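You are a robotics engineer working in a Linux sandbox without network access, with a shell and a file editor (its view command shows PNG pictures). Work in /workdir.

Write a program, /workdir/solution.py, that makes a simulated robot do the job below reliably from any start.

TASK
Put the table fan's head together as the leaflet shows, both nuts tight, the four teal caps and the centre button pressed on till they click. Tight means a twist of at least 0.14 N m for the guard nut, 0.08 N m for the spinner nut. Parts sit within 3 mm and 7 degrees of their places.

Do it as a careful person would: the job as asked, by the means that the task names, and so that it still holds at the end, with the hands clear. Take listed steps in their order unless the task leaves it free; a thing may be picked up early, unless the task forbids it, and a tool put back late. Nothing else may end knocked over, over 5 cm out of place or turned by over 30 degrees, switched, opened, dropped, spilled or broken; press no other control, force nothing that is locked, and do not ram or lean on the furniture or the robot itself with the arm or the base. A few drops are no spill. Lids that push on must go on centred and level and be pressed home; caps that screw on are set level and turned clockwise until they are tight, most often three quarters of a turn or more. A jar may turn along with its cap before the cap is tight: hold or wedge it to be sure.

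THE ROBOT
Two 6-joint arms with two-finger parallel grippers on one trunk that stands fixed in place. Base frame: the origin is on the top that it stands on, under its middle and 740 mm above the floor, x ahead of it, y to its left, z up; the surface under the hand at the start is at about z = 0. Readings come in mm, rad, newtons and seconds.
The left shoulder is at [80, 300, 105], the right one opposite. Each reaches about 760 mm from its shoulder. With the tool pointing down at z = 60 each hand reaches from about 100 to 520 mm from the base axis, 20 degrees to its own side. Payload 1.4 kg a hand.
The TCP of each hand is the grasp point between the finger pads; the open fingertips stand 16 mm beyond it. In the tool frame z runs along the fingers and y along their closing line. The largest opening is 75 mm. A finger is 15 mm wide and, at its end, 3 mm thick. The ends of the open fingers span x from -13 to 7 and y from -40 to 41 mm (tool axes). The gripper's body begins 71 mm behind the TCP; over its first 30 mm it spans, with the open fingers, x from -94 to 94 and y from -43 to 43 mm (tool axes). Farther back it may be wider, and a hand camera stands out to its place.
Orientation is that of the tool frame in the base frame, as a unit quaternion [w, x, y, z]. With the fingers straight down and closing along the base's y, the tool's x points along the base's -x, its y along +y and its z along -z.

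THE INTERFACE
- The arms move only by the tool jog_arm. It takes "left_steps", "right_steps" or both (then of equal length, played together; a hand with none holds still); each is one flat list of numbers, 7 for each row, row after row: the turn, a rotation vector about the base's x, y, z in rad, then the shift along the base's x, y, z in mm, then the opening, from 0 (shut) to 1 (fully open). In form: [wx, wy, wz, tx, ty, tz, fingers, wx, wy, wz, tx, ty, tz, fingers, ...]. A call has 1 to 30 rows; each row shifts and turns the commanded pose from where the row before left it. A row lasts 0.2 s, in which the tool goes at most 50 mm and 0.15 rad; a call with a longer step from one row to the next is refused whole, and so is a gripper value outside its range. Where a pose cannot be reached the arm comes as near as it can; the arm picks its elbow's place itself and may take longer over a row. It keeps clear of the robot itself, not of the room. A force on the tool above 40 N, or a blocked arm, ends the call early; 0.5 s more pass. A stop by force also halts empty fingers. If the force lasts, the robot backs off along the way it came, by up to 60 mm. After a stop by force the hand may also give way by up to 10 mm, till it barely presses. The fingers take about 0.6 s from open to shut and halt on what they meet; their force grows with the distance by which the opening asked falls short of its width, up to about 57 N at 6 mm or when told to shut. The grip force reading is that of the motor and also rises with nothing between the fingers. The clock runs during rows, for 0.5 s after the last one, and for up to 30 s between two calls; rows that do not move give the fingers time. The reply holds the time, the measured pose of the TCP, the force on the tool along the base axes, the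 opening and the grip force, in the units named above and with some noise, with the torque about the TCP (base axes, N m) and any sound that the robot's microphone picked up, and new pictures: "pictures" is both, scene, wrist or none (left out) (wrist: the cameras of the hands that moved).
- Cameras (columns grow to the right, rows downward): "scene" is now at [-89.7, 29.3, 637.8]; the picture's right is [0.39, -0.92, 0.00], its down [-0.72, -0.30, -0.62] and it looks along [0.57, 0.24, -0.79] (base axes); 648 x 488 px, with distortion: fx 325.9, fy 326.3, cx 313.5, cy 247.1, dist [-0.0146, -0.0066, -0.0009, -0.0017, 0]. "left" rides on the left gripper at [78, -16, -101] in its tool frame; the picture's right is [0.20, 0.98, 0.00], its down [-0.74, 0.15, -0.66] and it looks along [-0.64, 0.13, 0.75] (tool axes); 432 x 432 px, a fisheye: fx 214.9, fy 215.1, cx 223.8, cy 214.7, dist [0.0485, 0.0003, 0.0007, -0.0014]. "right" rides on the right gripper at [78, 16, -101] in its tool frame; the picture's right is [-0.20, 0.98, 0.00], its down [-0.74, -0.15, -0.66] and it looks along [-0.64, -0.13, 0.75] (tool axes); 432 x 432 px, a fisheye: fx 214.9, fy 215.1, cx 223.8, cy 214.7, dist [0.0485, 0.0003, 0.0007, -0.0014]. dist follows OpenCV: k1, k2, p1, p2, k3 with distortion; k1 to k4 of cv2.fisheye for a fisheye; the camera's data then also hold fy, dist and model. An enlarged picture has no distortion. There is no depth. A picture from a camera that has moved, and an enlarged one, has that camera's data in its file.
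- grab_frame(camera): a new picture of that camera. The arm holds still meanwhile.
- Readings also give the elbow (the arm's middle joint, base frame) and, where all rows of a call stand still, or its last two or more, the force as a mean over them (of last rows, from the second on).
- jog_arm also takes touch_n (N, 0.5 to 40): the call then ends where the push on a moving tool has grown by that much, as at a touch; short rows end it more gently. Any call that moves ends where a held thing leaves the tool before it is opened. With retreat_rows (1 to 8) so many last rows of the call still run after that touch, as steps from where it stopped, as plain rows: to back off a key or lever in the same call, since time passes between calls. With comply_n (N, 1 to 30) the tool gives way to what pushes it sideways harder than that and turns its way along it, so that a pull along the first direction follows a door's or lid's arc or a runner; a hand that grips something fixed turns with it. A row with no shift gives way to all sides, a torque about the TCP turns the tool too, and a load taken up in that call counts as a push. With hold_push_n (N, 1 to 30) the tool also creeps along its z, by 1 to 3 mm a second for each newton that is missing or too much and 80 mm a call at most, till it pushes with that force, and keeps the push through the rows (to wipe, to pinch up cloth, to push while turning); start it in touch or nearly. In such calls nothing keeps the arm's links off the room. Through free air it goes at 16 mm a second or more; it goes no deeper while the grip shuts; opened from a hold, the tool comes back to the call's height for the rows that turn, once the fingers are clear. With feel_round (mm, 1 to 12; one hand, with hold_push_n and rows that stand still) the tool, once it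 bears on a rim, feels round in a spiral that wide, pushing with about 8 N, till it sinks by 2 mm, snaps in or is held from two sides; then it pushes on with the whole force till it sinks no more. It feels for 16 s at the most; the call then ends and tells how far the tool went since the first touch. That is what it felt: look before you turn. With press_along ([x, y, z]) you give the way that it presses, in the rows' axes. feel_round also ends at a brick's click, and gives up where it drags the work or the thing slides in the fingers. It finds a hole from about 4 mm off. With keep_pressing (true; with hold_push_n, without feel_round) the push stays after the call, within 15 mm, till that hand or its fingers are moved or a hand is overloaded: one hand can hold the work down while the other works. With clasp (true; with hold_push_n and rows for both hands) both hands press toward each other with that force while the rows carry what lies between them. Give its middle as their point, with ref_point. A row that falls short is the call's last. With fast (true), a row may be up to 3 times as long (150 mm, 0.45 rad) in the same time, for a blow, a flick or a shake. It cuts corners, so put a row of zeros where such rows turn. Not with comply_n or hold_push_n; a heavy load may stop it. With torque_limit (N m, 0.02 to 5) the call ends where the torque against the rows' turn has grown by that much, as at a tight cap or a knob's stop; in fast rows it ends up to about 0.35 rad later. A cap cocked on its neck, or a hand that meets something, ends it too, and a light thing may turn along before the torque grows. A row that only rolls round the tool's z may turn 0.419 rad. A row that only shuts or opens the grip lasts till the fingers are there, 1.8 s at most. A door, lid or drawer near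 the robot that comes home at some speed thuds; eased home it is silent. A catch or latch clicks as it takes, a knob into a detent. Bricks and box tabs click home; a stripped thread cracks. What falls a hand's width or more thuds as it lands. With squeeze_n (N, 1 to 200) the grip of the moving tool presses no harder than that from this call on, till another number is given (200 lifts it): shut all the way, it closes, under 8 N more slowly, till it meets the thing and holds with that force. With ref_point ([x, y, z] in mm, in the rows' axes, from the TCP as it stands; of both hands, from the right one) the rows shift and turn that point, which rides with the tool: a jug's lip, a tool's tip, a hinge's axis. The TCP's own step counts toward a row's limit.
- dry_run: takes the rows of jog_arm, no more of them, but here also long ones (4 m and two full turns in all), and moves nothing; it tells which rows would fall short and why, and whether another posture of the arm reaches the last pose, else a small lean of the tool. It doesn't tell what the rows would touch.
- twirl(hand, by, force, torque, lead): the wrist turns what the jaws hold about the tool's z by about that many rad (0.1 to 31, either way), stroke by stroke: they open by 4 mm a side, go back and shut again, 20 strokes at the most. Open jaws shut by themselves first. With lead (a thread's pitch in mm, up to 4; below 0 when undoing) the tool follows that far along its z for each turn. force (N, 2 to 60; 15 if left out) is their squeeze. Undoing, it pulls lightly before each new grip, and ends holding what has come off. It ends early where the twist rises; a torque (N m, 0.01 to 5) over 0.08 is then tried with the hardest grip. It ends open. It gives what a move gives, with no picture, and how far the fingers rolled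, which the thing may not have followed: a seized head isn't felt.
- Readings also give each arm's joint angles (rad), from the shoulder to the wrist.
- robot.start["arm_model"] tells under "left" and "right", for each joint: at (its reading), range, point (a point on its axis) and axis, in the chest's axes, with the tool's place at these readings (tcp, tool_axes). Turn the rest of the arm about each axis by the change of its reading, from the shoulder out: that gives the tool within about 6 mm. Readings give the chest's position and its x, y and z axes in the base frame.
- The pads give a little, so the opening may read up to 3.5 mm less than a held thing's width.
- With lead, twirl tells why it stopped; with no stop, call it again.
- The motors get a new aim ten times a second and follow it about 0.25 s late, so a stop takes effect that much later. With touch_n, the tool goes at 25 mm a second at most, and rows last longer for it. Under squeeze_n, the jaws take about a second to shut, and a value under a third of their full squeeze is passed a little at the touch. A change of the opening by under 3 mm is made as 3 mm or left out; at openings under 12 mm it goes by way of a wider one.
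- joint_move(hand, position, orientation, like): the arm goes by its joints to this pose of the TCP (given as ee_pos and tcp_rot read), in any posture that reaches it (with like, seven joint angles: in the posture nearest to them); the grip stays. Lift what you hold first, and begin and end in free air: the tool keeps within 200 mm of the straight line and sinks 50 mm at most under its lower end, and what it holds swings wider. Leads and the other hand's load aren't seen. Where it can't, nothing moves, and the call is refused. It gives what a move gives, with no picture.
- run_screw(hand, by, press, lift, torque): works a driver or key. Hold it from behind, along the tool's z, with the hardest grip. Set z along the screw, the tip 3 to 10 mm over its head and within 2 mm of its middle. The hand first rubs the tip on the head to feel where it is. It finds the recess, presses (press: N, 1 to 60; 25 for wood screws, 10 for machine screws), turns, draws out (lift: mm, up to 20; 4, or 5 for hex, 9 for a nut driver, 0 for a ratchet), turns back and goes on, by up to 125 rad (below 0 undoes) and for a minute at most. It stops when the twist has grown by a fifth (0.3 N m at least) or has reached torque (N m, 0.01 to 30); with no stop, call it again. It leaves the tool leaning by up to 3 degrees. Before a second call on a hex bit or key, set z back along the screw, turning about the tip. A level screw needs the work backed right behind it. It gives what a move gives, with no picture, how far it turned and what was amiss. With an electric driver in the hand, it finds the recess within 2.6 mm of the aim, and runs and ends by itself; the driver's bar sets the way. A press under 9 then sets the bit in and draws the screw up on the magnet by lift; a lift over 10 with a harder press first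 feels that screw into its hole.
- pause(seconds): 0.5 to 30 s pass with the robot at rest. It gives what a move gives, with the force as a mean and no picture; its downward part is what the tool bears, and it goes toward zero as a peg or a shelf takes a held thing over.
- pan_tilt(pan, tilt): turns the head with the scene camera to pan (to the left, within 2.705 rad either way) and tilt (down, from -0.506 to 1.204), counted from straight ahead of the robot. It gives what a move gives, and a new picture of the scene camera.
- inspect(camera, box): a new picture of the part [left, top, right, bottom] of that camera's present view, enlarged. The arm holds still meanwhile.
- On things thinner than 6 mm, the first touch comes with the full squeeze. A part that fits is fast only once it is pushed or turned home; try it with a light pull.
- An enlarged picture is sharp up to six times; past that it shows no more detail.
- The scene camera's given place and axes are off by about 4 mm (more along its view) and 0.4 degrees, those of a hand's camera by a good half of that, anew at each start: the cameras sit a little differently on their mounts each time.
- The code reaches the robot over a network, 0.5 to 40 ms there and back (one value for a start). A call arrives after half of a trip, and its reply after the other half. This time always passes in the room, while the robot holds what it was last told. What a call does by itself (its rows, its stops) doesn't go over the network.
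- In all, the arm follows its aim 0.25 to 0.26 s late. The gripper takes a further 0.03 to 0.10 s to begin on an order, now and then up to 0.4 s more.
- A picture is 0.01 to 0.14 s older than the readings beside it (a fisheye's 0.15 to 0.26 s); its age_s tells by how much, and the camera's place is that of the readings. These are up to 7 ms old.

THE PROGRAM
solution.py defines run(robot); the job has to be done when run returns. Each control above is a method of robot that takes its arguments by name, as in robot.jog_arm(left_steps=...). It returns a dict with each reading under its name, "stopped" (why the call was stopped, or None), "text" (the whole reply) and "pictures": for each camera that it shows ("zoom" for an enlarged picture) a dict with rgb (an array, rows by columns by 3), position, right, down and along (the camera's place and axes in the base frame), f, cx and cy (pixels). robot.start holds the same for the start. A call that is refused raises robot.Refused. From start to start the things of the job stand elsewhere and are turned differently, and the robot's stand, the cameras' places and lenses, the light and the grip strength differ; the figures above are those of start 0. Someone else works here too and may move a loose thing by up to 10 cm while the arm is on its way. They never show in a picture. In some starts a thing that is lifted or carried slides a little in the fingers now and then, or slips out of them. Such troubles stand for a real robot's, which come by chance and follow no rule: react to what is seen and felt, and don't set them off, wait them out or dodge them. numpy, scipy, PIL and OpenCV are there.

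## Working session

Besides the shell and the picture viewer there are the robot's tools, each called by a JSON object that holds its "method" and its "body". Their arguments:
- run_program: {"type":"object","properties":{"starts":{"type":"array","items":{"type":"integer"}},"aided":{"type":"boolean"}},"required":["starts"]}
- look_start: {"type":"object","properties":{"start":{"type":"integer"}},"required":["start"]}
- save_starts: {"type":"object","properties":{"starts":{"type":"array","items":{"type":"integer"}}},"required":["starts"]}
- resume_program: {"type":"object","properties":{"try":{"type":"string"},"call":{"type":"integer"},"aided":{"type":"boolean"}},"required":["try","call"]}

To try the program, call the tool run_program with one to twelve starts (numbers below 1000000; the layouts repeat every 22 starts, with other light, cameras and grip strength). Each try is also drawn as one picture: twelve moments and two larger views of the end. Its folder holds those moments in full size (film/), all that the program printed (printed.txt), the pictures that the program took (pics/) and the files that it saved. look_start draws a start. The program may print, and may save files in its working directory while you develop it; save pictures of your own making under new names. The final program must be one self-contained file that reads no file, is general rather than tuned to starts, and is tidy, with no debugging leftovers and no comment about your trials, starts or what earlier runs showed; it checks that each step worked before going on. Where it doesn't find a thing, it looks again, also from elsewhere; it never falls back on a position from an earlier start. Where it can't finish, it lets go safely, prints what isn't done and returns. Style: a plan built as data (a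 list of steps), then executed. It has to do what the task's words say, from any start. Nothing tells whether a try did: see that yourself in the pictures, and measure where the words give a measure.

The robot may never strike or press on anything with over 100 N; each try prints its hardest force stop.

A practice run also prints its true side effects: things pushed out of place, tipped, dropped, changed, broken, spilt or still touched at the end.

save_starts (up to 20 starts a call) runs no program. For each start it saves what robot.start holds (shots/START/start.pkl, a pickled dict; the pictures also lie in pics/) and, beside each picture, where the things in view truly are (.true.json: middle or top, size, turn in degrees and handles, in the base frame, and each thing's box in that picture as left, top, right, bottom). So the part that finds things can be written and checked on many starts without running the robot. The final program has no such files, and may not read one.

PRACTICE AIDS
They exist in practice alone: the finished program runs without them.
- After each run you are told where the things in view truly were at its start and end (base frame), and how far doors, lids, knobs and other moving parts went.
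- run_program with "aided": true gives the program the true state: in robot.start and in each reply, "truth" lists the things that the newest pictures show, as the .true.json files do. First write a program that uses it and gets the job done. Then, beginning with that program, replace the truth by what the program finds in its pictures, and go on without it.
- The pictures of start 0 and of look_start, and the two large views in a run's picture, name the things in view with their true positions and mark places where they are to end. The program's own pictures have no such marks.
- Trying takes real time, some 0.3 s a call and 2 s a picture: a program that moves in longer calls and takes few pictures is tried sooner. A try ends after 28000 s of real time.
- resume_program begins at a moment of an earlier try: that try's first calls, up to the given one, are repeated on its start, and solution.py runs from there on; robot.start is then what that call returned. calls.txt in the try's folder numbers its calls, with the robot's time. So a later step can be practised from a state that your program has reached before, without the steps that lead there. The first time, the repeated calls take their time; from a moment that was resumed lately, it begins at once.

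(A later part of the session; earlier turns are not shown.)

```bash
cd /workdir/runs; awk '/== press cap 3/{p=1} p' 046_start7/log.txt | cut -c1-200 | head -60; grep -n "blocked" 046_start7/calls.txt | head
```

```text
[217] == press cap 3 on call 710 t1042 wall2101 cpu100
[217] way cap merit 24.0 [-15.86 33.00] elbow 2.29 z 7.2
[218]  lying cap 0.97 170 [376.76 209.99 10.80] [-0.41 0.25 -0.57 -0.01 -0.24 -0.99]
[219]  lying cap 0.95 202 [377.08 210.00 10.79] [0.32 0.01 -0.01 0.04 -0.24 0.10]
[219]  down t1059 tip [377.73 209.83 18.30] az-15.7 lean33.0 w25.8 g0.0 F [0.80 -0.10 0.80] M [0.01 0.00 -0.02]
[219]  shut t1060 tip [377.00 209.46 16.90] az-15.8 lean33.2 w13.9 g25.7 F [0.10 0.08 0.11] M [0.05 0.03 0.00]
[220]  held 0.90 [-0.11 -0.57 0.37 0.01 -0.22 0.36] 13.9
[220] bring [17.34 32.95] [0.71 0.58 1.06 1.16 2.04 0.90]
[221]  held 0.94 [-0.15 0.02 0.07 0.14 0.04 -0.12] 13.9
[222]  host 0.64 [0.95 0.49 0.05 -0.21 0.01 0.73]
[222]  miss [-1.63 -0.68 7.69 0.63 0.02 -0.00]
[223]  held 0.92 [-0.06 -0.05 0.04 -0.08 -0.03 -0.12] 13.9
[224]  host 0.65 [1.02 0.78 0.53 -0.15 -0.14 0.46]
[224]  miss [-0.05 0.03 3.06 -0.03 0.18 -0.00]
[225]  held 0.94 [0.10 0.05 -0.05 0.02 0.03 -0.05] 13.9
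[226]  host 0.64 [1.10 1.22 0.02 -0.01 -0.08 0.32]
[226]  over [-0.20 0.14 6.22] yaw 41.1 t1080 tip [444.13 31.08 121.86] az17.2 lean32.9 w13.9 g25.5 F [-0.90 1.00 -1.40] M [0.01 -0.02 0.01]
[226]  open t1083 tip [444.63 31.05 121.25] az17.1 lean32.8 w21.0 g0.1 F [0.17 0.12 0.38] M [0.03 -0.01 -0.03]
[228]  host 0.47 [0.60 0.30 -0.01 -0.72 0.44 0.48]
[228]  on cap 0.89 [-0.26 -0.27 1.71] tilt 0.8 yaw 40.2
[229]  push 7.0 t1099 tip [447.37 31.72 121.43] az-34.9 lean61.8 w0.0 g0.1 F [0.25 0.20 7.31] M [-0.06 -0.07 -0.01]
[229]  push 9.0 t1101 tip [449.09 33.95 117.24] az-34.2 lean61.6 w0.0 g0.1 F [0.99 0.41 8.78] M [-0.05 -0.06 0.03]
[229]    >> ['stops so far: 1', 'stopped in row 7 (left hand): the arm was blocked (hand on something outside); the commanded pose is now the m']
[229] !! press cap 3 on: the arm was stopped: stopped in row 7 (left hand): the arm was blocked (hand on something outside)
[229] == press cap 3 on call 753 t1104 wall2184 cpu113
[229]    >> ['stops so far: 1']
[229]    >> ['stops so far: 1']
[229]    >> ['stops so far: 1']
[229]    >> ['stops so far: 1']
[229]    >> ['stops so far: 1']
[229]    >> ['stops so far: 1']
[229]    >> ['stops so far: 1']
[230]    >> ['stops so far: 1']
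[230]    >> ['stops so far: 1']
[230]    >> ['stops so far: 1']
[230]  push 7.0 t1119 tip [442.92 27.38 121.78] az-35.2 lean61.5 w0.0 g30.9 F [0.29 -0.04 7.54] M [-0.07 -0.09 -0.03]
[230]    >> ['stops so far: 1']
[230]  push 9.0 t1121 tip [442.02 25.11 119.21] az-35.6 lean61.8 w0.0 g30.4 F [-0.04 -0.35 9.43] M [-0.05 -0.07 0.01]
[230]    >> ['stops so far: 2', 'stopped in row 7 (left hand): the arm was blocked (hand on something outside); the commanded pose is now the m']
[230] !! press cap 3 on: the arm was stopped: stopped in row 7 (left hand): the arm was blocked (hand on something outside)
[230] == press cap 3 on call 767 t1124 wall2217 cpu114
[230]    >> ['stops so far: 2']
[230]    >> ['stops so far: 2']
[230]    >> ['stops so far: 2']
[230]    >> ['stops so far: 2']
[230]    >> ['stops so far: 2']
[230]    >> ['stops so far: 2']
[230]    >> ['stops so far: 2']
[230]    >> ['stops so far: 2']
[231]    >> ['stops so far: 2']
[231]    >> ['stops so far: 2']
[231]    >> ['stops so far: 2']
[231]  push 7.0 t1141 tip [444.69 32.71 121.49] az-35.1 lean61.2 w0.0 g31.0 F [0.12 -0.17 7.29] M [-0.05 -0.10 -0.01]
[231]    >> ['stops so far: 2']
[231]  push 9.0 t1142 tip [444.26 36.55 112.55] az-34.9 lean60.2 w0.0 g30.9 F [0.02 0.04 9.18] M [-0.03 -0.07 0.03]
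[231]    >> ['stops so far: 3', 'stopped in row 8 (left hand): the arm was blocked (hand on something outside); the commanded pose is now the m']
[231] !! press cap 3 on: the arm was stopped: stopped in row 8 (left hand): the arm was blocked (hand on something outside)
[231] == press cap 3 on call 782 t1145 wall2254 cpu114
[231]    >> ['stops so far: 3']
[231]    >> ['stops so far: 3']
```

```bash
cd /workdir/dev && cat i_grip.py n_plan.py
```

```text
# ---------------------------------------------------------------- taking parts and putting them down

HELD = (1.5, 1.5, 1.5, 0.04, 0.04, 0.04)
SLID = (5, 5, 5, 0.2, 0.2, 0.2)
LEANS = np.array([0, 8, 16, 22, 26, 30, 33, 37, 41, 45, 49, 52, 55, 57.5, 61]) * DEG


class Grip:
    """Where the fingertips take a part (one of the points, in its frame), how wide it is there, and the best lean.

    The fingers open by so much beyond that width to take the part, and to let go of it.
    """

    def __init__(self, points, width, lean, squeeze, spare=(14.0, 14.0)):
        self.points, self.width, self.lean, self.squeeze = np.array(points, float), width, lean * DEG, squeeze
        self.opening, self.parting = width + np.array(spare)


GRIPS = {
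    REAR_GUARD: Grip([at + 36.7 * UP for at in PIN_PLACES], 6, 41, 200, (22, 22)),
    GUARD_NUT: Grip([(0, 0, 3.5)], 39, 30, 30),
    SPACER: Grip([(0, 0, 3)], 15, 30, 25),
    PROPELLER: Grip([(0, 0, 13), (0, 0, 16)], 30, 33, 40),
    SPINNER_NUT: Grip([(0, 0, 3)], 25, 37, 30),
    FRONT_GUARD: Grip([(0, 0, 37.5)], 44, 33, 40),
    CAP: Grip([(0, 0, 7.2), (0, 0, 9.2)], 15, 33, 25, (11, 6)),
    BUTTON: Grip([(0, 0, 7.5)], 34, 33, 25),
}


class Seat:
    """Where a part belongs on its host.

    On its way down the part passes gates (height over the seat, how closely it must be lined up there) with the push (N);
    it lies by itself at the height rest, and from the height drop on it may be let go. turns are the angles at which
    it fits, if not at all; swing is how the hand had best be turned there.
    """

    def __init__(self, host, place, gates, rest=0.0, drop=None, push=2.0, turns=(), swing=0.0):
        self.host, self.local, self.gates, self.rest, self.drop, self.push = host, pose(place), gates, rest, drop or rest, push
        self.turns, self.swing, self.rise = np.array(turns) * DEG, swing * DEG, gates[0][0] + 8
        self.keyed, self.part, self.failures = bool(turns), None, 0

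    @property
    def at(self):
        return self.host.at @ self.local

    def receive(self, part, height=0.0, angle=0.0):
        """From now on the part counts as sitting here, that high and turned by about the angle."""
        part.host, part.local = self.host, self.local @ upright(height * UP, angle - self.keyed * wrap(angle, 90 * DEG))


def spot_seat(at, turns=()):
    """A seat on the bare board."""
    return Seat(Part(None, at), (0, 0, 0), [(6, 2.0)], turns=turns)


class Handler(Finder):
    """Takes parts and carries them."""

    def merit(self, tool, rise, points, rings, least=3.0, best_swing=0.0, margin=0.03):
        """How well the tool can stand here and rise; None if it cannot."""
        merit = 0.0
        for height in (rise, 0):
            joints = self.arm.solve(shifted(tool, height * UP), self.arm.home, margin)
            if joints is None:
                return None
            merit += np.interp(self.arm.room(joints), (-0.25, 0.03, 0.25), (-12, 0, 3))
        there, rings = carry(tool, points), rings[rings[:, 5] > carry(tool, TIP)[2] - 1]
        low = there[np.linalg.norm(there - carry(tool, TIP), axis=1) > 60, 2].min() - BOARD
        room = min(low, *(clearance(there + height * UP, rings, 12) for height in (0, 15, 30, 50, 75)))
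        swing = wrap(stance_of(tool)[0] - self.arm.bearing(tool[:3, 3]))
        return merit + room - (4.5 if best_swing else 1.5) * abs(swing - best_swing) if room > least else None

    def set_ways(self, part, in_hand, seat):
        """The tool's poses that put a part on its seat, the best first, each with its merit; one in the hand needs less to spare."""
        turns, ease = seat.turns, float(self.held is part)
        if not seat.keyed:
            turns = self.arm.bearing(seat.at[:3, 3]) - stance_of(seat.at @ inverse(in_hand))[0] + np.arange(-75, 76, 7.5) * DEG
        rings = rings_of(self.others(part))
        points, rings = self.bulk.points(GRIPS[part.kind].parting), rings[rings[:, 5] > seat.at[2, 3] + 2]
        ways = []
        for tool in (seat.at @ upright(seat.drop * UP, angle) @ inverse(in_hand) for angle in turns):
            merit = self.merit(tool, seat.rise - seat.drop, points, rings, -1 - 2 * ease, seat.swing, 0.03 - 0.15 * ease)
            view = clearance(np.linspace(carry(tool, TIP), (tool @ self.hand.mount)[:3, 3], 30)[4:] - seat.drop * UP, rings, 4.0)
            if merit is not None and view > -3 - 3 * ease:
                ways.append((merit + 1.5 * (view - 4), shifted(tool, -seat.drop * UP)))
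        return best_first(ways)

    def grips(self, part, rings, leans=LEANS):
        """The tool's poses that take a part, the best first, each with its merit."""
        grip, ways = GRIPS[part.kind], []
        points = self.bulk.points(grip.opening)
        for point, higher in zip(carry(part.at, grip.points), grip.points[:, 2] - grip.points[0, 2]):
            if part.tipped:
                azimuths = math.atan2(part.at[1, 2], part.at[0, 2]) + np.array([0, math.pi])
            else:
                azimuths = self.arm.bearing(point) + np.arange(-75, 76, 15) * DEG
            for tool in (gripping(point, azimuth, lean) for azimuth in azimuths for lean in leans):
                merit = self.merit(tool, 8, points, rings, margin=-0.17)
                if merit is not None:
                    ways.append((merit - 0.3 * abs(stance_of(inverse(part.at) @ tool)[1] - grip.lean) / DEG - 1.5 * higher, tool))
        return best_first(ways)

    def ways_to_take(self, part, seat):
        """The tool's poses that take the part so that it can be put on the seat, the best first, each with its merit."""
        ways, onward = [], {}
        for merit, tool in self.grips(part, rings_of(self.others(part))):
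            in_part = inverse(part.at) @ tool
            key = len(onward) if seat.keyed else (round(stance_of(in_part)[1] / DEG), round(carry(in_part, TIP)[2]))
            if key not in onward:
                onward[key] = self.set_ways(part, inverse(in_part), seat)
            ways += [(merit + further, tool) for further, _ in onward[key][:1]]
        return best_first(ways)

    def way_to_take(self, part, seat):
        """The best of those ways that the robot agrees to, or None."""
        for merit, tool in self.ways_to_take(part, seat)[:30]:
            low = self.arm.nearest(tool, self.arm.home)[0]
            high = self.raised(tool, low, 100)
            if high is not None and self.allowed([self.hand.here(), high, low]):
                say('way', part.kind.name, f'merit {merit:.1f}', np.array(stance_of(tool)) / DEG, f'elbow {low[2]:.2f} z {carry(tool, TIP)[2] - part.place[2]:.1f}')
                return tool
        return None

    def reach_for(self, part, tool):
        """Lowers the open fingers round the part by sight; tells whether it was where the tool's pose takes it."""
        hand, planned = self.hand, part.at
        point, stance = carry(inverse(part.at) @ tool, TIP), stance_of(tool)
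        hand.opening = GRIPS[part.kind].opening
        self.travel(self.arm.true_pose(self.raised(tool, self.arm.nearest(tool, self.arm.home)[0], carry(tool, TIP)[2] + 32)))
        for reach, rise in ((12, 15), (4, 0)):
            if not self.sight_lying(part, reach):
                self.rise(20)
                self.search(part)
                return False
            goal = gripping(carry(part.at, point) + rise * UP, *stance)
            if np.linalg.norm(carry(part.at, point) - carry(planned, point)) > 8 or self.arm.nearest(goal, hand.joints)[1] > 0.1 + rise / 5:
                return False
            hand.settle(goal, *((2.0, 3.0) if rise else (0.7, 1.0)))
        return True

    def take(self, part, seat):
        """Takes the part and lifts it; where no grip suits the seat, the part is first put in a handier place."""
        hand, grip = self.hand, GRIPS[part.kind]
        for _ in range(6):
            tool = self.way_to_take(part, seat)
            if tool is None and seat.host.kind is None:
                break
            if tool is None:
                self.move_aside(part, seat)
            elif self.reach_for(part, tool):
                state(self, ' down')
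                hand.set_fingers(0, squeeze_n=grip.squeeze)
                state(self, ' shut')
                if abs(hand.width - grip.width + 1) > 3:
                    hand.set_fingers(grip.opening)
                    self.rise(22)
                    continue
                self.came_from = part.at
                if part.kind is SPACER and part.place[2] > BOARD + PEG_SHOULDER / 2 and not self.all_of(PEG):
                    self.parts.append(Part(PEG, pose(np.r_[part.place[:2], BOARD])))
                self.held, self.in_hand = part, inverse(hand.at) @ part.at
                self.check_grip()
                hand.glide(shifted(hand.at, 15 * UP), 6.0)
                self.check_hold()
                return
        raise Trouble(f"no way to take the {part.kind.name}")

    def has_hold(self):
        return self.held is not None and self.hand.width > 0.55 * GRIPS[self.held.kind].width - 1.5

    def check_grip(self):
        if not self.has_hold():
            raise Trouble(f"the {self.held.kind.name} is not between the fingers")

    def check_hold(self):
        """Finds how the held part sits in the fingers; gives the picture in which that showed."""
        part, hand = self.held, self.hand
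        self.check_grip()
        part.at = hand.at @ self.in_hand
        fit, view = self.sight(part, 3, HELD)
        if fit.quality < LOOKS[part.kind].trusted:
            guesses = [hand.at @ pose(TIP, turn([0, angle * DEG, 0])) @ pose(-TIP) @ self.in_hand for angle in (0, -7, 7, -15, 15, -25, 25)]
            fit, view = max((fit, view), self.sight(part, 10, SLID, guesses), key=lambda found: found[0].quality)
        say(' held', f'{fit.quality:.2f}', gap(fit.at, part.at) * K6, hand.width)
        if fit.quality > 0.3:
            part.at, self.in_hand = fit.at, inverse(hand.at) @ fit.at
        return view

    def bring(self, seat):
        """Carries the held part to above its seat; gives the angle at which it is to go on."""
        for _, tool in self.set_ways(self.held, self.in_hand, seat)[:5]:
            above = shifted(tool, seat.rise * UP)
            if self.allowed([self.hand.here(), self.arm.nearest(above, self.arm.home)[0], self.arm.nearest(tool, self.arm.home)[0]]):
                say('bring', np.array(stance_of(tool)) / DEG, self.arm.nearest(tool, self.arm.home)[0])
                self.travel(above)
                return yaw_of(inverse(seat.at) @ tool @ self.in_hand)
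        raise Trouble(f"no way to set the {self.held.kind.name}")

    def release(self):
        """Opens the fingers and lifts them off."""
        part, hand = self.held, self.hand
        part.at, self.held = hand.at @ self.in_hand, None
        hand.set_fingers(GRIPS[part.kind].parting)
        state(self, ' open')
        self.rise(22)

    def is_handy(self, part, others):
        """Whether the part can be taken well from where it lies, even with the guards on."""
        cage = Part(CAGE, pose(REAR_GUARD_FOOT * UP), self.housing)
        if np.linalg.norm((part.place - cage.place)[:2]) < CAGE.radius + part.kind.radius + 3:
            return False
        ways = self.grips(part, rings_of(others + [cage]), LEANS[4:10])
        return bool(ways) and ways[0][0] > 7

    def suits(self, part, spot, seat):
        """Whether the part can be put on the spot, and taken from there well: for the seat, or at any later time."""
        if not (self.set_ways(part, self.in_hand, spot) if self.held is part else self.ways_to_take(part, spot)):
            return False
        lying, part.at = part.at, spot.at
        handy = part.kind.radius > 60 or (self.ways_to_take(part, seat) if seat else self.is_handy(part, self.others(part)))
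        part.at = lying
        return bool(handy)

    def free_spot(self, part, seat):
        """A seat on the bare board that suits the part: for a big one, the place that it came from."""
        radius, others = part.kind.radius, self.others(part)
        if radius > 60 and self.held is part:
            return spot_seat(upright(np.r_[self.came_from[:2, 3], BOARD], yaw_of(self.came_from)), (0,))
        bare = band_mean(self.bare.astype(np.float32), 0, min(radius, 40) + 12) > 0.97
        distance = np.linalg.norm(GRID - self.arm.pivots[0, :2], axis=-1)
        places = GRID[bare & (distance > 270) & (distance < 600)][::7]
        room = np.min([np.linalg.norm(places - other.place[:2], axis=1) - radius - (115 if other is self.housing else other.kind.radius)
                       for other in others], 0)
        cost = np.linalg.norm(places - part.place[:2], axis=1) - 6 * np.minimum(room, 32)
        tried = []
        for place in places[room > 12][np.argsort(cost[room > 12])]:
            if len(tried) < 25 and all(np.linalg.norm(place - before) > 25 + 2 * len(tried) for before in tried):
                tried.append(place)
                if self.suits(part, spot := spot_seat(pose(np.r_[place, BOARD])), seat):
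                    return spot
        raise Trouble(f"no room on the board for the {part.kind.name}")

    def put_down(self, seat):
        """Stands the held part on a spot of the board."""
        part, hand = self.held, self.hand
        angle = self.bring(seat)
        self.check_hold()
        tool = seat.at @ upright((0, 0, 0), angle) @ inverse(self.in_hand)
        hand.settle(shifted(tool, 4 * UP), 2.0, 1.5)
        tool[:2, 3] = hand.at[:2, 3]
        hand.follow([tool, tool], 3.0, [0, 0.7])
        state(self, ' put')
        self.release()
        if not self.sight_lying(part, 8):
            self.search(part)

    def move_aside(self, part, seat=None):
        spot = self.free_spot(part, seat)
        say('aside', part.kind.name, part.place, spot.at[:3, 3])
        if self.held is not part:
            self.take(part, spot)
        self.put_down(spot)

    def clear_the_way(self):
        """Moves those parts aside that the guards would put out of reach."""
        for part in list(self.parts):
            near = np.linalg.norm((part.place - self.housing.place)[:2]) < 160
            if near and part.kind in (GUARD_NUT, SPINNER_NUT, SPACER, CAP, BUTTON) and not self.is_handy(part, [self.housing]):
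                self.move_aside(part)


# ---------------------------------------------------------------- the job

GUARD_NUT_TWIST, SPINNER_NUT_TWIST = 0.33, 0.21
QUARTERS = (0, 90, 180, 270)


def preparation(fitter):
    return [
        ("find the housing", fitter.find_housing),
        ("learn the arm's errors", fitter.calibrate),
        ("find the parts", fitter.survey),
        ("clear the way for the guards", fitter.clear_the_way),
    ]


def assembly(fitter):
    """The leaflet's steps, each as its name, its action and that action's arguments."""
    housing = fitter.housing
    rear, guard_nut, spacer, propeller, spinner, front, button = (
        fitter.all_of(kind)[0] for kind in (REAR_GUARD, GUARD_NUT, SPACER, PROPELLER, SPINNER_NUT, FRONT_GUARD, BUTTON))
    collar = Seat(housing, 65 * UP, [(50, 3.0), (12, 0.6)], rest=6.0, swing=45)
    shaft_end = Seat(housing, 107 * UP, [(8, 0.6)], rest=6.4, swing=45)
    return [
        ("put the rear guard on", fitter.slip_on, rear,
         Seat(housing, REAR_GUARD_FOOT * UP, [(53, 2.5), (15, 1.2), (2.5, 0.4)], push=1.0, turns=QUARTERS)),
        ("start the guard nut", fitter.start_thread, guard_nut, collar),
        ("tighten the guard nut", fitter.screw, guard_nut, collar, GUARD_NUT_TWIST),
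        ("put the spacer on", fitter.slip_on, spacer, Seat(housing, 77 * UP, [(38, 0.6)])),
        ("put the propeller on", fitter.slip_on, propeller, Seat(housing, 87 * UP, [(28, 0.6)])),
        ("start the spinner nut", fitter.start_thread, spinner, shaft_end),
        ("tighten the spinner nut", fitter.screw, spinner, shaft_end, SPINNER_NUT_TWIST),
        ("put the front guard on", fitter.close_cage, front, Seat(rear, FRONT_GUARD_FOOT * UP, [(14, 0.6)], push=1.5, turns=QUARTERS)),
        *[(f"press cap {number} on", fitter.snap_cap_on, Seat(rear, PIN_PLACES[pin] + 37 * UP, [(11, 0.6)], rest=1.4, drop=6.0), 18)
          for number, pin in enumerate((3, 0, 2, 1), 1)],
        ("press the centre button on", fitter.snap_on, button, Seat(rear, (FRONT_GUARD_FOOT + 36.6) * UP, [(5.4, 0.6)], rest=1.4), 28),
    ]


def execute(fitter, steps, tries=6):
    """Does the steps in their order, each one again where it goes wrong; gives the names of those that are not done."""
    for number, (name, action, *arguments) in enumerate(steps):
        for attempt in range(tries):
            try:
                begin(fitter, name)
                if attempt:
                    fitter.recover()
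                action(*arguments)
                break
            except (Trouble, fitter.robot.Refused) as trouble:
                print(f"{name}: {trouble}")
        else:
            return [step[0] for step in steps[number:]]
    return []


def run(robot):
    fitter = Fitter(robot)
    undone = execute(fitter, preparation(fitter))
    undone = undone + ["put the head together"] if undone else execute(fitter, assembly(fitter))
    undone += execute(fitter, [("take the hand clear", fitter.withdraw)])
    print("Not done: " + "; ".join(undone) if undone else "The fan's head is put together.")
```

```bash
cd /workdir/runs; for s in 0 2 3 7 8 10 11 12 13 15 16 17; do echo "--- $s"; awk '/== press cap 1/{p=1} p' 046_start$s/log.txt | grep -v "stops so far: [0-9]*'\]" | grep -E '==|way|bring|over|push|on cap|on butt|!!|snap|feel|aside' | cut -c1-150 | sed -E 's/ call [0-9]+ t[0-9]+ wall.*//; s/ M \[.*//; s/ w[0-9.]+ g[0-9.]+//' > /tmp/c$s.txt; wc -l /tmp/c$s.txt; done; cat /tmp/c0.txt /tmp/c11.txt
```

```text
--- 0
58 /tmp/c0.txt
--- 2
19 /tmp/c2.txt
--- 3
65 /tmp/c3.txt
--- 7
53 /tmp/c7.txt
--- 8
51 /tmp/c8.txt
--- 10
48 /tmp/c10.txt
--- 11
52 /tmp/c11.txt
--- 12
50 /tmp/c12.txt
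--- 13
62 /tmp/c13.txt
--- 15
73 /tmp/c15.txt
--- 16
52 /tmp/c16.txt
--- 17
53 /tmp/c17.txt
[183] == press cap 1 on
[183] way cap merit 13.3 [-35.23 52.00] elbow 2.57 z 7.2
[186] bring [16.98 51.66] [0.64 0.83 0.79 0.88 2.28 0.70]
[196]  over [-0.41 0.08 2.81] yaw 43.3 t1021 tip [571.10 28.74 118.46] az17.1 lean50.7 F [2.16 -1.25 0.93]
[198]  on cap 0.86 [2.10 0.45 2.32] tilt 0.2 yaw 44.4
[199]  push 7.0 t1040 tip [570.65 26.31 122.41] az-12.8 lean45.7 F [0.54 -0.35 7.27]
[199]  push 9.0 t1042 tip [572.00 24.48 120.53] az-12.9 lean45.9 F [0.16 -0.13 9.29]
[199]  push 11.0 t1044 tip [567.34 19.03 101.22] az-13.5 lean43.6 F [1.58 -1.34 9.89]
[199] !! press cap 1 on: the arm was stopped: stopped in row 9 (left hand): the arm was blocked (hand on something outside)
[199] == press cap 1 on
[200] !! press cap 1 on: the cap does not show on its seat
[200] == press cap 1 on
[201]  push 7.0 t1071 tip [567.01 31.50 122.87] az-13.7 lean43.9 F [-0.13 0.08 5.62]
[201]  push 9.0 t1073 tip [567.38 31.44 121.00] az-13.8 lean44.0 F [0.20 -0.15 7.99]
[201]  push 11.0 t1075 tip [566.55 30.52 119.19] az-13.9 lean44.0 F [0.31 0.07 10.17]
[201]    >> ['heard: snap', 'stops so far: 2', 'stopped in row 7 (left hand): the arm was blocked (hand on something outside); the commanded pose is n
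[201] !! press cap 1 on: the arm was stopped: stopped in row 7 (left hand): the arm was blocked (hand on something outside)
[201] == press cap 1 on
[204]  on cap 0.64 [1.62 4.25 1.34] tilt 0.7 yaw 45.2
[204] == press cap 2 on
[204] way cap merit 24.1 [-8.75 33.00] elbow 2.40 z 7.2
[207] bring [-23.16 32.68] [0.25 0.71 0.89 0.98 1.51 -0.14]
[215]  over [-0.18 0.01 6.70] yaw -15.4 t1147 tip [567.30 159.50 122.36] az-22.8 lean32.4 F [-0.55 0.14 -0.54]
[215]  push 7.0 t1152 tip [566.72 159.46 114.03] az-22.5 lean32.1 F [-0.09 0.10 7.42]
[215]  push 9.0 t1154 tip [567.48 160.47 113.14] az-22.5 lean32.4 F [0.67 0.00 10.44]
[215]  push 11.0 t1156 tip [566.87 160.39 111.65] az-22.5 lean32.3 F [0.82 0.62 12.26]
[215]  push 13.0 t1157 tip [567.10 160.94 109.61] az-22.5 lean32.0 F [0.39 0.89 13.89]
[217]  on cap 0.92 [0.47 -0.02 0.04] tilt 0.9 yaw -14.9
[217] == press cap 3 on
[217] way cap merit 24.0 [-18.42 33.00] elbow 2.25 z 7.2
[220] bring [17.06 32.78] [0.71 0.60 1.03 1.18 2.06 0.92]
[228]  over [-0.35 -0.03 6.61] yaw 39.1 t1203 tip [444.13 26.54 123.66] az17.4 lean33.1 F [0.80 -0.60 -0.10]
[228]  push 7.0 t1209 tip [442.42 25.62 117.13] az17.2 lean33.1 F [-0.08 0.57 6.09]
[228]  push 9.0 t1211 tip [442.30 25.90 115.94] az17.2 lean33.0 F [-0.84 0.11 9.00]
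[228]  push 11.0 t1212 tip [441.92 25.44 115.54] az17.2 lean33.1 F [-0.90 0.20 10.94]
[228]  push 13.0 t1214 tip [441.87 25.77 114.65] az17.2 lean32.8 F [-0.93 0.16 13.03]
[228]  push 15.0 t1216 tip [440.85 26.26 112.75] az17.0 lean32.8 F [-1.25 -0.29 14.51]
[230]  on cap 0.81 [0.06 0.77 0.22] tilt 0.5 yaw 39.9
[230] == press cap 4 on
[230] way cap merit 28.2 [-16.21 33.00] elbow 2.42 z 7.2
[233] bring [-43.30 32.70] [0.29 0.20 1.63 0.80 1.35 -0.41]
[243]  over [0.08 -0.31 6.25] yaw -21.1 t1272 tip [439.79 153.47 123.61] az-42.6 lean32.6 F [0.20 1.10 0.20]
[243]  push 7.0 t1278 tip [437.57 155.37 115.69] az-42.5 lean31.9 F [-0.14 0.37 7.67]
[243]  push 9.0 t1280 tip [437.07 155.89 114.90] az-42.6 lean32.2 F [-0.46 1.19 10.12]
[243]  push 11.0 t1282 tip [436.77 156.16 114.19] az-42.4 lean32.0 F [-0.56 1.51 12.66]
[243]  push 13.0 t1283 tip [436.33 157.37 112.19] az-42.3 lean31.8 F [-0.76 1.04 14.28]
[245]  on cap 0.85 [-0.40 0.05 0.17] tilt 0.3 yaw -21.3
[245] == press the centre button on
[245] way button merit 34.4 [10.05 33.00] elbow 2.66 z 7.5
[248] bring [-24.87 31.41] [0.42 0.56 0.99 1.05 1.57 -0.01]
[258]  over [0.44 -0.33 1.21] yaw -38.4 t1345 tip [506.69 93.44 150.67] az-24.4 lean31.3 F [0.90 -1.20 0.20]
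[258]  push 7.0 t1350 tip [504.96 93.42 148.89] az-24.8 lean31.5 F [-0.43 -0.17 5.58]
[258]  push 9.0 t1352 tip [505.37 93.97 148.11] az-24.7 lean31.6 F [0.39 -0.40 9.65]
[258]  push 11.0 t1354 tip [504.73 93.94 146.91] az-24.7 lean31.4 F [-0.02 -1.30 11.33]
[260]  on button 0.88 [0.22 -0.12 -0.24] tilt 0.3 yaw -39.1
[260] == take the hand clear
[261] !! The fan's head is put together.
[261] == end wall2625 cpu128
[195] == press cap 1 on
[195] way cap merit 16.0 [-34.89 52.00] elbow 2.61 z 7.2
[198] bring [17.98 51.54] [0.66 0.76 0.90 0.78 2.30 0.80]
[210]  over [0.64 0.04 1.83] yaw 43.6 t1029 tip [564.41 43.28 117.51] az17.4 lean53.8 F [1.81 -0.70 0.55]
[212]  on cap 0.84 [2.29 0.39 0.66] tilt 0.7 yaw 43.5
[213]  push 7.0 t1045 tip [563.51 46.46 121.86] az-27.4 lean40.4 F [1.01 -0.99 7.35]
[213]  push 9.0 t1047 tip [562.13 45.95 120.18] az-27.5 lean40.4 F [0.63 -0.20 8.45]
[213]  push 11.0 t1049 tip [562.69 46.42 118.06] az-27.5 lean40.2 F [0.60 -0.36 10.47]
[213]    >> ['heard: snap']
[213]  push 13.0 t1051 tip [562.67 45.86 116.28] az-27.7 lean40.1 F [0.35 -0.50 12.46]
[215]  on cap 0.82 [0.13 0.14 0.43] tilt 0.4 yaw 42.3
[215] == press cap 2 on
[215] way cap merit 24.6 [-9.58 33.00] elbow 2.37 z 7.2
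[218] bring [-21.82 32.75] [0.25 0.63 1.01 0.87 1.51 -0.04]
[226]  over [-0.45 -0.43 3.66] yaw -13.5 t1114 tip [560.61 172.60 118.88] az-21.2 lean32.3 F [-0.93 -0.11 -0.78]
[226]  push 7.0 t1124 tip [560.20 173.72 112.91] az-21.4 lean32.2 F [0.92 0.18 8.23]
[226]  push 9.0 t1125 tip [559.84 175.48 110.71] az-21.3 lean32.1 F [0.90 0.65 9.98]
[226]  push 11.0 t1127 tip [559.37 175.90 109.22] az-21.4 lean32.0 F [1.32 0.48 12.38]
[226]    >> ['heard: snap']
[226]  push 13.0 t1129 tip [558.92 175.92 105.29] az-21.5 lean31.9 F [1.01 0.63 12.75]
[228]  on cap 0.82 [-3.07 3.10 0.14] tilt 0.5 yaw -12.8
[228] == press cap 3 on
[228] way cap merit 24.3 [-12.87 33.00] elbow 2.59 z 7.2
[231] bring [10.30 32.15] [0.73 0.50 1.18 1.03 2.04 0.88]
[237]  over [-0.29 0.12 7.18] yaw 19.5 t1177 tip [436.74 37.80 123.07] az10.2 lean32.0 F [0.40 -0.70 0.70]
[237]  push 7.0 t1188 tip [435.06 37.07 114.74] az9.7 lean32.5 F [0.44 -0.67 6.60]
[237]  push 9.0 t1190 tip [433.21 36.41 113.28] az9.6 lean32.4 F [0.19 0.17 8.28]
[237]  push 11.0 t1192 tip [433.04 37.02 112.31] az9.9 lean32.2 F [0.26 -0.68 11.65]
[237]  push 13.0 t1193 tip [432.11 37.52 111.22] az9.7 lean32.0 F [-0.46 -0.40 12.50]
[237]    >> ['heard: snap']
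[237]  push 15.0 t1195 tip [430.58 36.83 108.18] az9.5 lean31.7 F [-0.06 -0.91 15.34]
[239]  on cap 0.87 [-0.10 0.02 -0.09] tilt 0.7 yaw 19.5
[239] == press cap 4 on
[239] way cap merit 28.2 [-22.85 33.00] elbow 2.40 z 7.2
[242] bring [-42.25 32.75] [0.31 0.13 1.69 0.72 1.38 -0.31]
[248]  over [-0.53 -0.01 5.75] yaw -22.3 t1240 tip [431.15 167.63 121.58] az-42.0 lean32.2 F [1.57 -0.53 -0.48]
[248]  push 7.0 t1246 tip [426.98 169.80 113.08] az-42.1 lean31.1 F [0.66 -0.08 8.20]
[248]  push 9.0 t1248 tip [425.93 169.66 111.67] az-42.2 lean31.0 F [-0.18 0.61 12.52]
[248]    >> ['heard: snap']
[248]  push 11.0 t1250 tip [424.83 170.67 109.22] az-42.2 lean30.8 F [0.01 0.35 12.72]
[250]  on cap 0.81 [-0.72 0.18 0.51] tilt 0.3 yaw -23.7
[250] == press the centre button on
[250] way button merit 35.6 [16.17 33.00] elbow 2.70 z 7.5
[253] bring [-23.90 32.44] [0.43 0.47 1.12 0.92 1.58 0.09]
[261]  over [0.70 -0.47 0.99] yaw -39.7 t1302 tip [499.24 107.23 150.35] az-23.7 lean32.7 F [-1.10 0.90 -1.00]
[261]  push 7.0 t1307 tip [497.34 106.09 147.83] az-24.0 lean32.3 F [0.26 -0.27 7.70]
[261]    >> ['heard: snap']
[261]  push 9.0 t1309 tip [496.93 106.46 146.07] az-23.9 lean32.6 F [0.16 -0.79 9.31]
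[263]  on button 0.91 [-0.31 -0.01 0.19] tilt 0.2 yaw -40.0
[263] == take the hand clear
[264] !! The fan's head is put together.
[264] == end wall2554 cpu127
```

```bash
cd /workdir/dev && cat d_parts.py g_room.py
```

```text
# ---------------------------------------------------------------- the parts, each about the middle of its foot

WHITE, BLACK = (1, 1, 1), (-1, -1, -1)
PEG_SHOULDER, REAR_GUARD_FOOT, FRONT_GUARD_FOOT = 8.0, 62.0, 34.0
PIN_CIRCLE = 91.0
PIN_PLACES = [PIN_CIRCLE * heading((k + 0.5) * math.pi / 2) for k in range(4)]
BLADE = np.array([(14.1, -4.9, 3.0), (39.4, -17.5, 1.4), (54.2, -16.5, 2.4), (63.4, -6.4, 4.8), (66.1, 12.7, 8.5),
                  (59.9, 29.9, 12.6), (48.7, 41.0, 15.5), (38.4, 41.7, 16.8), (29.4, 32.2, 15.8), (21.3, 17.8, 13.5),
                  (12.8, 8.6, 11.1)])
BANDS = list(zip((22, 40, 52, 60, 66, 71, 75, 78), (40, 52, 60, 66, 71, 75, 78, 80)))


def dome(radius, hub, depth):
    """How far a guard's wires lie off its rim."""
    return depth * math.sqrt(1 - (max(radius - hub, 0) / (80 - hub)) ** 2)


def housing_mesh():
    body = square([(0, 0), (32, 0), (32, 59)], 11.7, 4) + square([(29.5, 62), (0, 62)], 11.5, 4)
    return Mesh(body, square([(12, 62), (12, 64.5), (0, 64.5)]), lathe([(10, 64.5), (10, 77), (0, 77)]),
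                lathe([(3, 77), (3, 114), (2, 115), (0, 115)], 16), square([(44.5, 0), (44.5, 30), (32.3, 30), (32.3, 0)]))


def rim(foot, top):
    return lathe([(79, foot), (81, foot), (81, top), (79, top), (79, foot)], 32)


def posts(shoulder):
    return [lathe([(0, 31), (8, 31), (8, shoulder), (3, shoulder), (3, 47), (2, 48), (0, 48)], 16, at) for at in PIN_PLACES]


def hub(foot):
    return lathe([(r, foot + z) for r, z in ((6.2, 0), (22, 0), (22, 8), (21, 9), (7.2, 9), (6.2, 8), (6.2, 0))])


def rear_guard_mesh():
    plate = lathe([(27, 0), (27, 3)])
    hole = [np.c_[12.4 * ring[:, :2] / np.abs(ring[:, :2]).max(1, keepdims=True), ring[:, 2]] for ring in plate]
    return Mesh(rim(24, 34), [hole[0], *plate, hole[1], hole[0]], *posts(34), tone=WHITE)


def front_guard_mesh():
    eyes = [lathe([(3.4, 0), (8, 0), (8, 3), (3.4, 3), (3.4, 0)], 16, at) for at in PIN_PLACES]
    return Mesh(rim(0, 10), hub(33), *eyes, tone=WHITE)


def propeller_mesh():
    middle, thick = np.tile(BLADE.mean(0), (len(BLADE), 1)), 1.6 * UP
    blades = [[carry(upright((0, 0, 0), k * 120 * DEG), ring) for ring in (middle - thick, BLADE - thick, BLADE, middle)]
              for k in range(3)]
    return Mesh(lathe([(3.2, 0), (15, 0), (15, 19.2), (14.2, 20), (3.2, 20), (3.2, 0)]), *blades, tone=(-1, 0, 1))


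def finger_mesh(width):
    """Both fingers in the tool's frame, from sections (z, least and greatest x, inner and outer y)."""
    sections = [(-58, -95, 8.7, 2.9, 2.9), (-58, -95, 8.7, 2.9, 25), (-28, -40.6, 8.2, 1.4, 13.2), (-12.8, -27.5, 8, 0, 7.2),
                (15, -5.4, 7.5, 0, 2.8), (16, -4, 6.7, 0.1, 2.3), (16, 0, 0, 1, 1)]
    rings = np.array([[(x0, y0, z), (x1, y0, z), (x1, y1, z), (x0, y1, z)] for z, x0, x1, y0, y1 in sections]) + [0, width / 2, 0]
    return Mesh(rings, rings[:, ::-1] * [1, -1, 1], tone=BLACK)


class Kind:
    """A sort of part. Its bulk is a list of upright rings (x, y, inner and outer radius, foot, top); it looks alike
    again after a turn by period."""

    def __init__(self, name, mesh, bulk, period=None):
        self.name, self.mesh, self.bulk, self.period = name, mesh, np.array(bulk, float), period
        self.height = self.bulk[:, 5].max()
        self.radius = (np.hypot(*self.bulk[:, :2].T) + self.bulk[:, 3]).max()


HOUSING = Kind("housing", housing_mesh(),
               [(0, 0, 0, 45, 0, 30), *[(x, y, 0, 15, 0, 30) for x in (-33, 33) for y in (-33, 33)], (0, 0, 0, 41, 0, 62),
                (0, 0, 0, 10, 0, 77), (0, 0, 0, 3, 0, 115)], 90 * DEG)
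REAR_GUARD = Kind("rear guard", rear_guard_mesh(),
                  [(0, 0, 0, 27, 0, 3), *[(0, 0, inner, outer, 23 - dome(inner, 27, 22), 25 - dome(outer, 27, 22)) for inner, outer in BANDS],
                   (0, 0, 79, 81, 24, 34), *[(*at[:2], 0, 8, 30, 34) for at in PIN_PLACES],
                   *[(*at[:2], 0, 3, 34, 48) for at in PIN_PLACES]], 90 * DEG)
FRONT_GUARD = Kind("front guard", front_guard_mesh(),
                   [(0, 0, 0, 22, 33, 42), *[(0, 0, 0, outer, 0, 11 + dome((inner + outer) / 2, 22, 26)) for inner, outer in BANDS],
                    (0, 0, 0, 81, 0, 10), *[(*at[:2], 0, 8, 0, 3) for at in PIN_PLACES]], 90 * DEG)
CAGE = Kind("cage", Mesh(rim(24, 44), hub(67), *posts(37), tone=WHITE),
            np.vstack([REAR_GUARD.bulk, FRONT_GUARD.bulk + np.array([0, 0, 0, 0, 1, 1]) * FRONT_GUARD_FOOT]), 90 * DEG)
PROPELLER = Kind("propeller", propeller_mesh(),
                 [(0, 0, 0, 15, 0, 20), *[(*carry(upright((0, 0, 0), k * 120 * DEG), (x, y, 0))[:2], 0, r, 0, top)
                                         for k in range(3) for x, y, r, top in ((45, 25, 18, 17), (48, 0, 19, 10), (22, 5, 11, 13))]],
                 120 * DEG)
GUARD_NUT = Kind("guard nut", Mesh(lobed([(10.6, 0, 0), (19.1, 1.4, 0), (20, 1.4, 0.9), (20, 1.4, 11.1), (19.1, 1.4, 12), (10.6, 0, 12), (10.6, 0, 0)]),
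                                   tone=(1, 0.3, 1)), [(0, 0, 10, 20, 0, 12)], 36 * DEG)
SPINNER_NUT = Kind("spinner nut", Mesh(lobed([(0, 0, 0), (13, 1, 0), (13, 1, 8.8), (12.4, 0, 8.81), (12.4, 0, 12.9), (8.4, 0, 17), (0, 0, 17)]),
                                       tone=(1, 0, -1)), [(0, 0, 0, 13, 0, 17)], 36 * DEG)
SPACER = Kind("spacer", Mesh(lathe([(3.3, 0), (7.5, 0), (7.5, 10), (4.1, 10), (3.3, 9.2), (3.3, 0)]), tone=BLACK), [(0, 0, 0, 7.5, 0, 10)])
CAP = Kind("cap", Mesh(lathe([(0, 0), (7.5, 0), (7.5, 13), (6.5, 14), (0, 14)]), tone=(-1, 0.5, 0.5)), [(0, 0, 0, 7.5, 0, 14)])
BUTTON = Kind("button", Mesh(lathe([(0, 0), (6, 0), (6, 5.4), (17, 5.4), (17, 12), (15, 14), (0, 14)], 32), tone=(1, 0.5, -1)),
              [(0, 0, 0, 17, 0, 14)])
STAND = Kind("ring stand", Mesh(lathe([(6.5, 0), (13, 0), (13, 8), (6.5, 8), (6.5, 0)]), tone=(1, 0.3, -0.5)), [(0, 0, 0, 13, 0, 8)])
PEG = Kind("peg", Mesh(lathe([(0, 0), (6, 0), (6, 8), (0, 8)])), [(0, 0, 0, 6, 0, 8), (0, 0, 0, 3, 0, 16)])


# ---------------------------------------------------------------- room for the hand

BOARD = 11.0
TIP = np.array([7.5, 0.0, 16.0])
OWN_SIDE = -60.0
OTHER_SIDE = np.array([(x, OWN_SIDE - 130, 0, 130, 0, 300) for x in range(380, 800, 50)], float)


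class Part:
    """A thing and where it was last seen; once it sits on a host, it goes along with that."""

    def __init__(self, kind, local, host=None):
        self.kind, self.local, self.host = kind, local, host

    @property
    def at(self):
        return self.host.at @ self.local if self.host else self.local

    @at.setter
    def at(self, there):
        self.local, self.host = there, None

    @property
    def tipped(self):
        return tilt_of(self.at) > 10 * DEG

    @property
    def place(self):
        return self.at[:3, 3]

    @property
    def screen(self):
        return self.kind.mesh, self.at

    @property
    def ball(self):
        return carry(self.at, UP * self.kind.height / 2), math.hypot(self.kind.radius, self.kind.height / 2)

    def rings(self):
        rings = self.kind.bulk.copy()
        feet = carry(self.at, rings[:, [0, 1, 4]])
        rings[:, 5] += feet[:, 2] - rings[:, 4]
        rings[:, [0, 1, 4]] = feet
        return rings


def rings_of(parts):
    return np.vstack([part.rings() for part in parts] + [OTHER_SIDE])


def clearance(points, rings, enough=30.0):
    """The least distance from the points to the rings, up to enough; it is below 0 inside them."""
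    low, high = points.min(0) - enough, points.max(0) + enough
    rings = rings[(rings[:, :2] + rings[:, 3:4] > low[:2]).all(1) & (rings[:, :2] - rings[:, 3:4] < high[:2]).all(1) & (rings[:, 5] > low[2])]
    points = points[points[:, 2] < rings[:, 5].max(initial=-1e3) + enough]
    if not len(points):
        return enough
    off = np.hypot(points[:, :1] - rings[:, 0], points[:, 1:2] - rings[:, 1])
    beside = np.maximum(np.where(rings[:, 2] > 0, rings[:, 2], -1e3) - off, off - rings[:, 3])
    above = np.maximum(rings[:, 4] - points[:, 2:], points[:, 2:] - rings[:, 5])
    return min(enough, np.where((beside > 0) & (above > 0), np.hypot(beside, above), np.maximum(beside, above)).min())


def strewn(corners, pitch):
    """Points over a quad, at most pitch apart."""
    a, b, c, d = corners
    u, v = (np.linspace(0, 1, 2 + int(max(np.linalg.norm(p), np.linalg.norm(q)) / pitch))
            for p, q in ((b - a, c - d), (d - a, c - b)))
    u, v = (grid.reshape(-1, 1) for grid in np.meshgrid(u, v))
    return (a * (1 - u) + b * u) * (1 - v) + (d * (1 - u) + c * u) * v


def skin(mesh, pitch):
    points = np.vstack([strewn(corners, pitch) for corners in mesh.points[mesh.quads]])
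    return points[np.unique(np.rint(points * 2 / pitch), axis=0, return_index=True)[1]]


def block(low, high):
    (x0, y0, z0), (x1, y1, z1) = low, high
    outline = np.array([(x0, y0), (x1, y0), (x1, y1), (x0, y1)], float)
    middle = np.tile(outline.mean(0), (4, 1))
    return [np.c_[ring, np.full(4, z)] for ring, z in ((middle, z0), (outline, z0), (outline, z1), (middle, z1))]


class HandBulk:
    """Points over the hand, in the tool's frame."""

    def __init__(self):
        camera = [carry(pose((84, -18, -110), turn([0, -42 * DEG, 0])), ring) for ring in block((-13, -14, -13), (13, 14, 13))]
        body = Mesh(block((-95, -45, -95), (10, 45, -62)), lathe([(30, -150), (30, -95)], 12, (-44, 0)),
                    lathe([(0, -215), (45, -215), (45, -150)], 12, (-44, 0)), block((-16, -22, -128), (70, 4, -108)), camera)
        self.body, self.fingers = skin(body, 14.0), skin(finger_mesh(0.02), 7.0)

    def points(self, opening):
        return np.vstack([self.body, self.fingers + np.sign(self.fingers[:, 1:2]) * [0, opening / 2, 0]])


def gripping(point, azimuth, lean):
    """The tool's pose with the lowest corners of its fingertips to both sides of the point."""
    axes = leaning(azimuth, lean)
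    return pose(point - axes @ TIP, axes)


def stance_of(tool):
    """The azimuth and the lean of a tool."""
    azimuth = math.atan2(-tool[0, 1], tool[1, 1])
    return azimuth, math.atan2(tool[:3, 2] @ heading(azimuth), -tool[2, 2])
```

```bash
cd /workdir/runs; for d in 038_start* 03[3-7]_start*; do n=$(grep -c '== press cap 1' $d/log.txt); if [ $n -gt 0 ]; then echo "--- $d"; awk '/== press cap 1/{p=1} /== press cap 2/{p=0} p' $d/log.txt | grep -E 'way|bring|over|push|on cap|!!|snap|feel|aside' | cut -c1-150 | sed -E 's/ call [0-9]+ t[0-9]+ wall.*//; s/ M \[.*//; s/ w[0-9.]+ g[0-9.]+//' | head -14; fi; done
```

```text
--- 038_start1
[187] way cap merit 12.9 [-29.94 49.00]
[190] !! press cap 1 on: no way to set the cap
[190] aside cap [367.54 124.24 26.05] [348.00 104.00 11.00]
[192] way cap merit 12.9 [-34.46 49.00]
[205]  over [0.41 -0.02 1.21]
[205]  push 7.0 t943 tip [570.37 40.02 114.15] az17.8 lean48.3 F [-0.69 0.70 6.80]
[205]  push 9.0 t945 tip [571.46 39.96 112.83] az17.8 lean48.3 F [0.44 -0.87 9.79]
[205]  push 11.0 t947 tip [571.38 40.72 111.16] az17.9 lean48.5 F [-0.59 -0.12 11.11]
[205]  push 13.0 t948 tip [571.13 40.61 109.86] az17.7 lean48.3 F [-0.81 0.55 12.90]
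[205]    >> ['heard: snap']
[205]  push 15.0 t950 tip [571.13 40.34 108.45] az17.5 lean48.6 F [0.82 -1.33 16.47]
[207]  on cap 0.41 [0.58 0.59 4.74] tilt 1.7 yaw 48.6
--- 038_start18
[185] way cap merit 12.9 [-18.56 49.00]
[204]  over [-0.49 -0.56 1.38]
[204]  push 7.0 t981 tip [567.11 33.40 114.54] az17.4 lean47.8 F [-0.41 0.40 6.83]
[204]  push 9.0 t983 tip [567.96 32.84 112.70] az17.1 lean47.9 F [-0.24 -0.33 9.75]
[204]  push 11.0 t985 tip [567.32 32.74 111.32] az17.3 lean47.8 F [-0.19 -0.22 11.87]
[204]    >> ['heard: snap']
[204]  push 13.0 t986 tip [566.83 32.63 109.37] az17.1 lean48.0 F [0.12 -0.15 12.96]
[206]  on cap 0.90 [1.24 1.26 -0.75] tilt 0.2 yaw 32.2
--- 038_start19
[213] way cap merit 14.7 [-26.38 45.00]
[230]  over [1.08 -0.79 10.79]
[246]  over [-2.58 -0.95 11.20]
[258]  over [-0.97 -0.02 11.40]
[274]  over [-2.16 1.01 11.94]
[274] !! press cap 1 on: the cap does not go on
[274] aside cap [563.98 48.99 119.77] [642.00 162.00 11.00]
[276] way cap merit 9.8 [-58.24 49.00]
[279] !! press cap 1 on: no way to set the cap
[279] aside cap [641.54 164.91 27.09] [644.00 164.00 11.00]
[281] way cap merit 9.8 [-57.96 49.00]
[292]  over [-0.24 -0.48 11.02]
[302]  over [0.04 -0.89 11.21]
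[316]  over [0.39 0.06 11.03]
--- 038_start8
[199] way cap merit 6.9 [-18.58 45.00]
[202] !! press cap 1 on: no way to set the cap
[202] aside cap [344.90 206.73 24.09] [336.00 230.00 11.00]
[204] way cap merit 6.9 [-13.90 45.00]
[213]  over [1.01 -0.19 4.81]
[229]  over [2.46 -1.12 10.99]
[243]  over [2.24 -3.06 10.20]
[257]  over [-1.86 -1.85 11.25]
[257] !! press cap 1 on: the cap does not go on
[257] !! press cap 1 on: no room on the board for the cap
[257] !! press cap 1 on: no room on the board for the cap
[257] !! press cap 1 on: no room on the board for the cap
[257] !! press cap 1 on: no room on the board for the cap
[257] aside cap [578.59 29.80 119.79] [644.00 162.00 11.00]
--- 038_start9
[205] way cap merit 12.9 [-36.43 49.00]
[222]  over [0.06 0.28 1.34]
[222]  push 7.0 t1028 tip [567.63 34.24 116.00] az17.1 lean47.7 F [1.62 -0.91 7.28]
[222]  push 9.0 t1030 tip [567.51 33.95 114.90] az17.2 lean47.7 F [1.60 -0.82 8.76]
[222]  push 11.0 t1032 tip [567.22 34.03 113.38] az17.1 lean47.4 F [1.12 -0.12 10.55]
[222]  push 13.0 t1034 tip [566.47 33.30 112.07] az17.1 lean47.6 F [0.21 0.45 12.51]
[222]    >> ['heard: snap']
[222]  push 15.0 t1035 tip [567.03 33.45 110.05] az17.0 lean47.6 F [0.84 0.07 14.22]
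[224]  on cap 0.87 [0.81 0.37 -0.03] tilt 0.5 yaw 50.4
--- 035_start5
[15] way cap merit 26.2 [-18.98 33.00]
[30]  over [-1.83 -0.10 -3.05]
[30]  push 7.0 t841 tip [562.87 173.18 115.98] az-28.7 lean31.6 F [0.14 0.26 7.05]
[30]  push 9.0 t842 tip [563.17 173.60 115.23] az-28.8 lean31.3 F [-0.20 0.31 9.60]
[30]  push 11.0 t844 tip [562.36 173.89 114.00] az-28.5 lean31.6 F [0.98 0.22 13.00]
[30]    >> ['heard: snap']
[30]  push 13.0 t846 tip [561.74 174.96 111.45] az-28.5 lean31.2 F [0.60 0.99 13.57]
[32]  on cap 0.87 [-0.91 1.23 1.22] tilt 0.5 yaw -6.7
--- 036_start5
[0] !! press cap 1 on: no room on the board for the cap
[0] !! press cap 1 on: no room on the board for the cap
[0] !! press cap 1 on: no room on the board for the cap
[0] !! press cap 1 on: no room on the board for the cap
[0] !! press cap 1 on: no room on the board for the cap
[0] !! press cap 1 on: no room on the board for the cap
[0] !! ['press cap 1 on', 'press cap 2 on', 'press cap 3 on', 'press cap 4 on', 'press the centre button on']
--- 037_start5
[0] way cap merit 12.9 [-29.86 49.00]
[13]  over [-0.46 0.15 1.37]
[13]  push 7.0 t838 tip [565.40 45.77 114.97] az17.7 lean47.2 F [0.75 -0.40 7.07]
[13]  push 9.0 t840 tip [564.86 44.66 113.68] az17.4 lean47.2 F [0.98 -0.82 8.82]
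[13]  push 11.0 t842 tip [564.84 45.94 111.97] az17.5 lean47.1 F [0.14 0.16 10.16]
[13]  push 13.0 t843 tip [564.86 45.44 110.79] az17.3 lean47.0 F [0.79 -0.20 12.71]
[13]    >> ['heard: snap']
[13]  push 15.0 t845 tip [564.72 45.18 108.74] az17.5 lean47.4 F [1.59 -1.16 15.11]
[15]  on cap 0.76 [-1.24 -0.97 0.78] tilt 0.7 yaw 45.0
```

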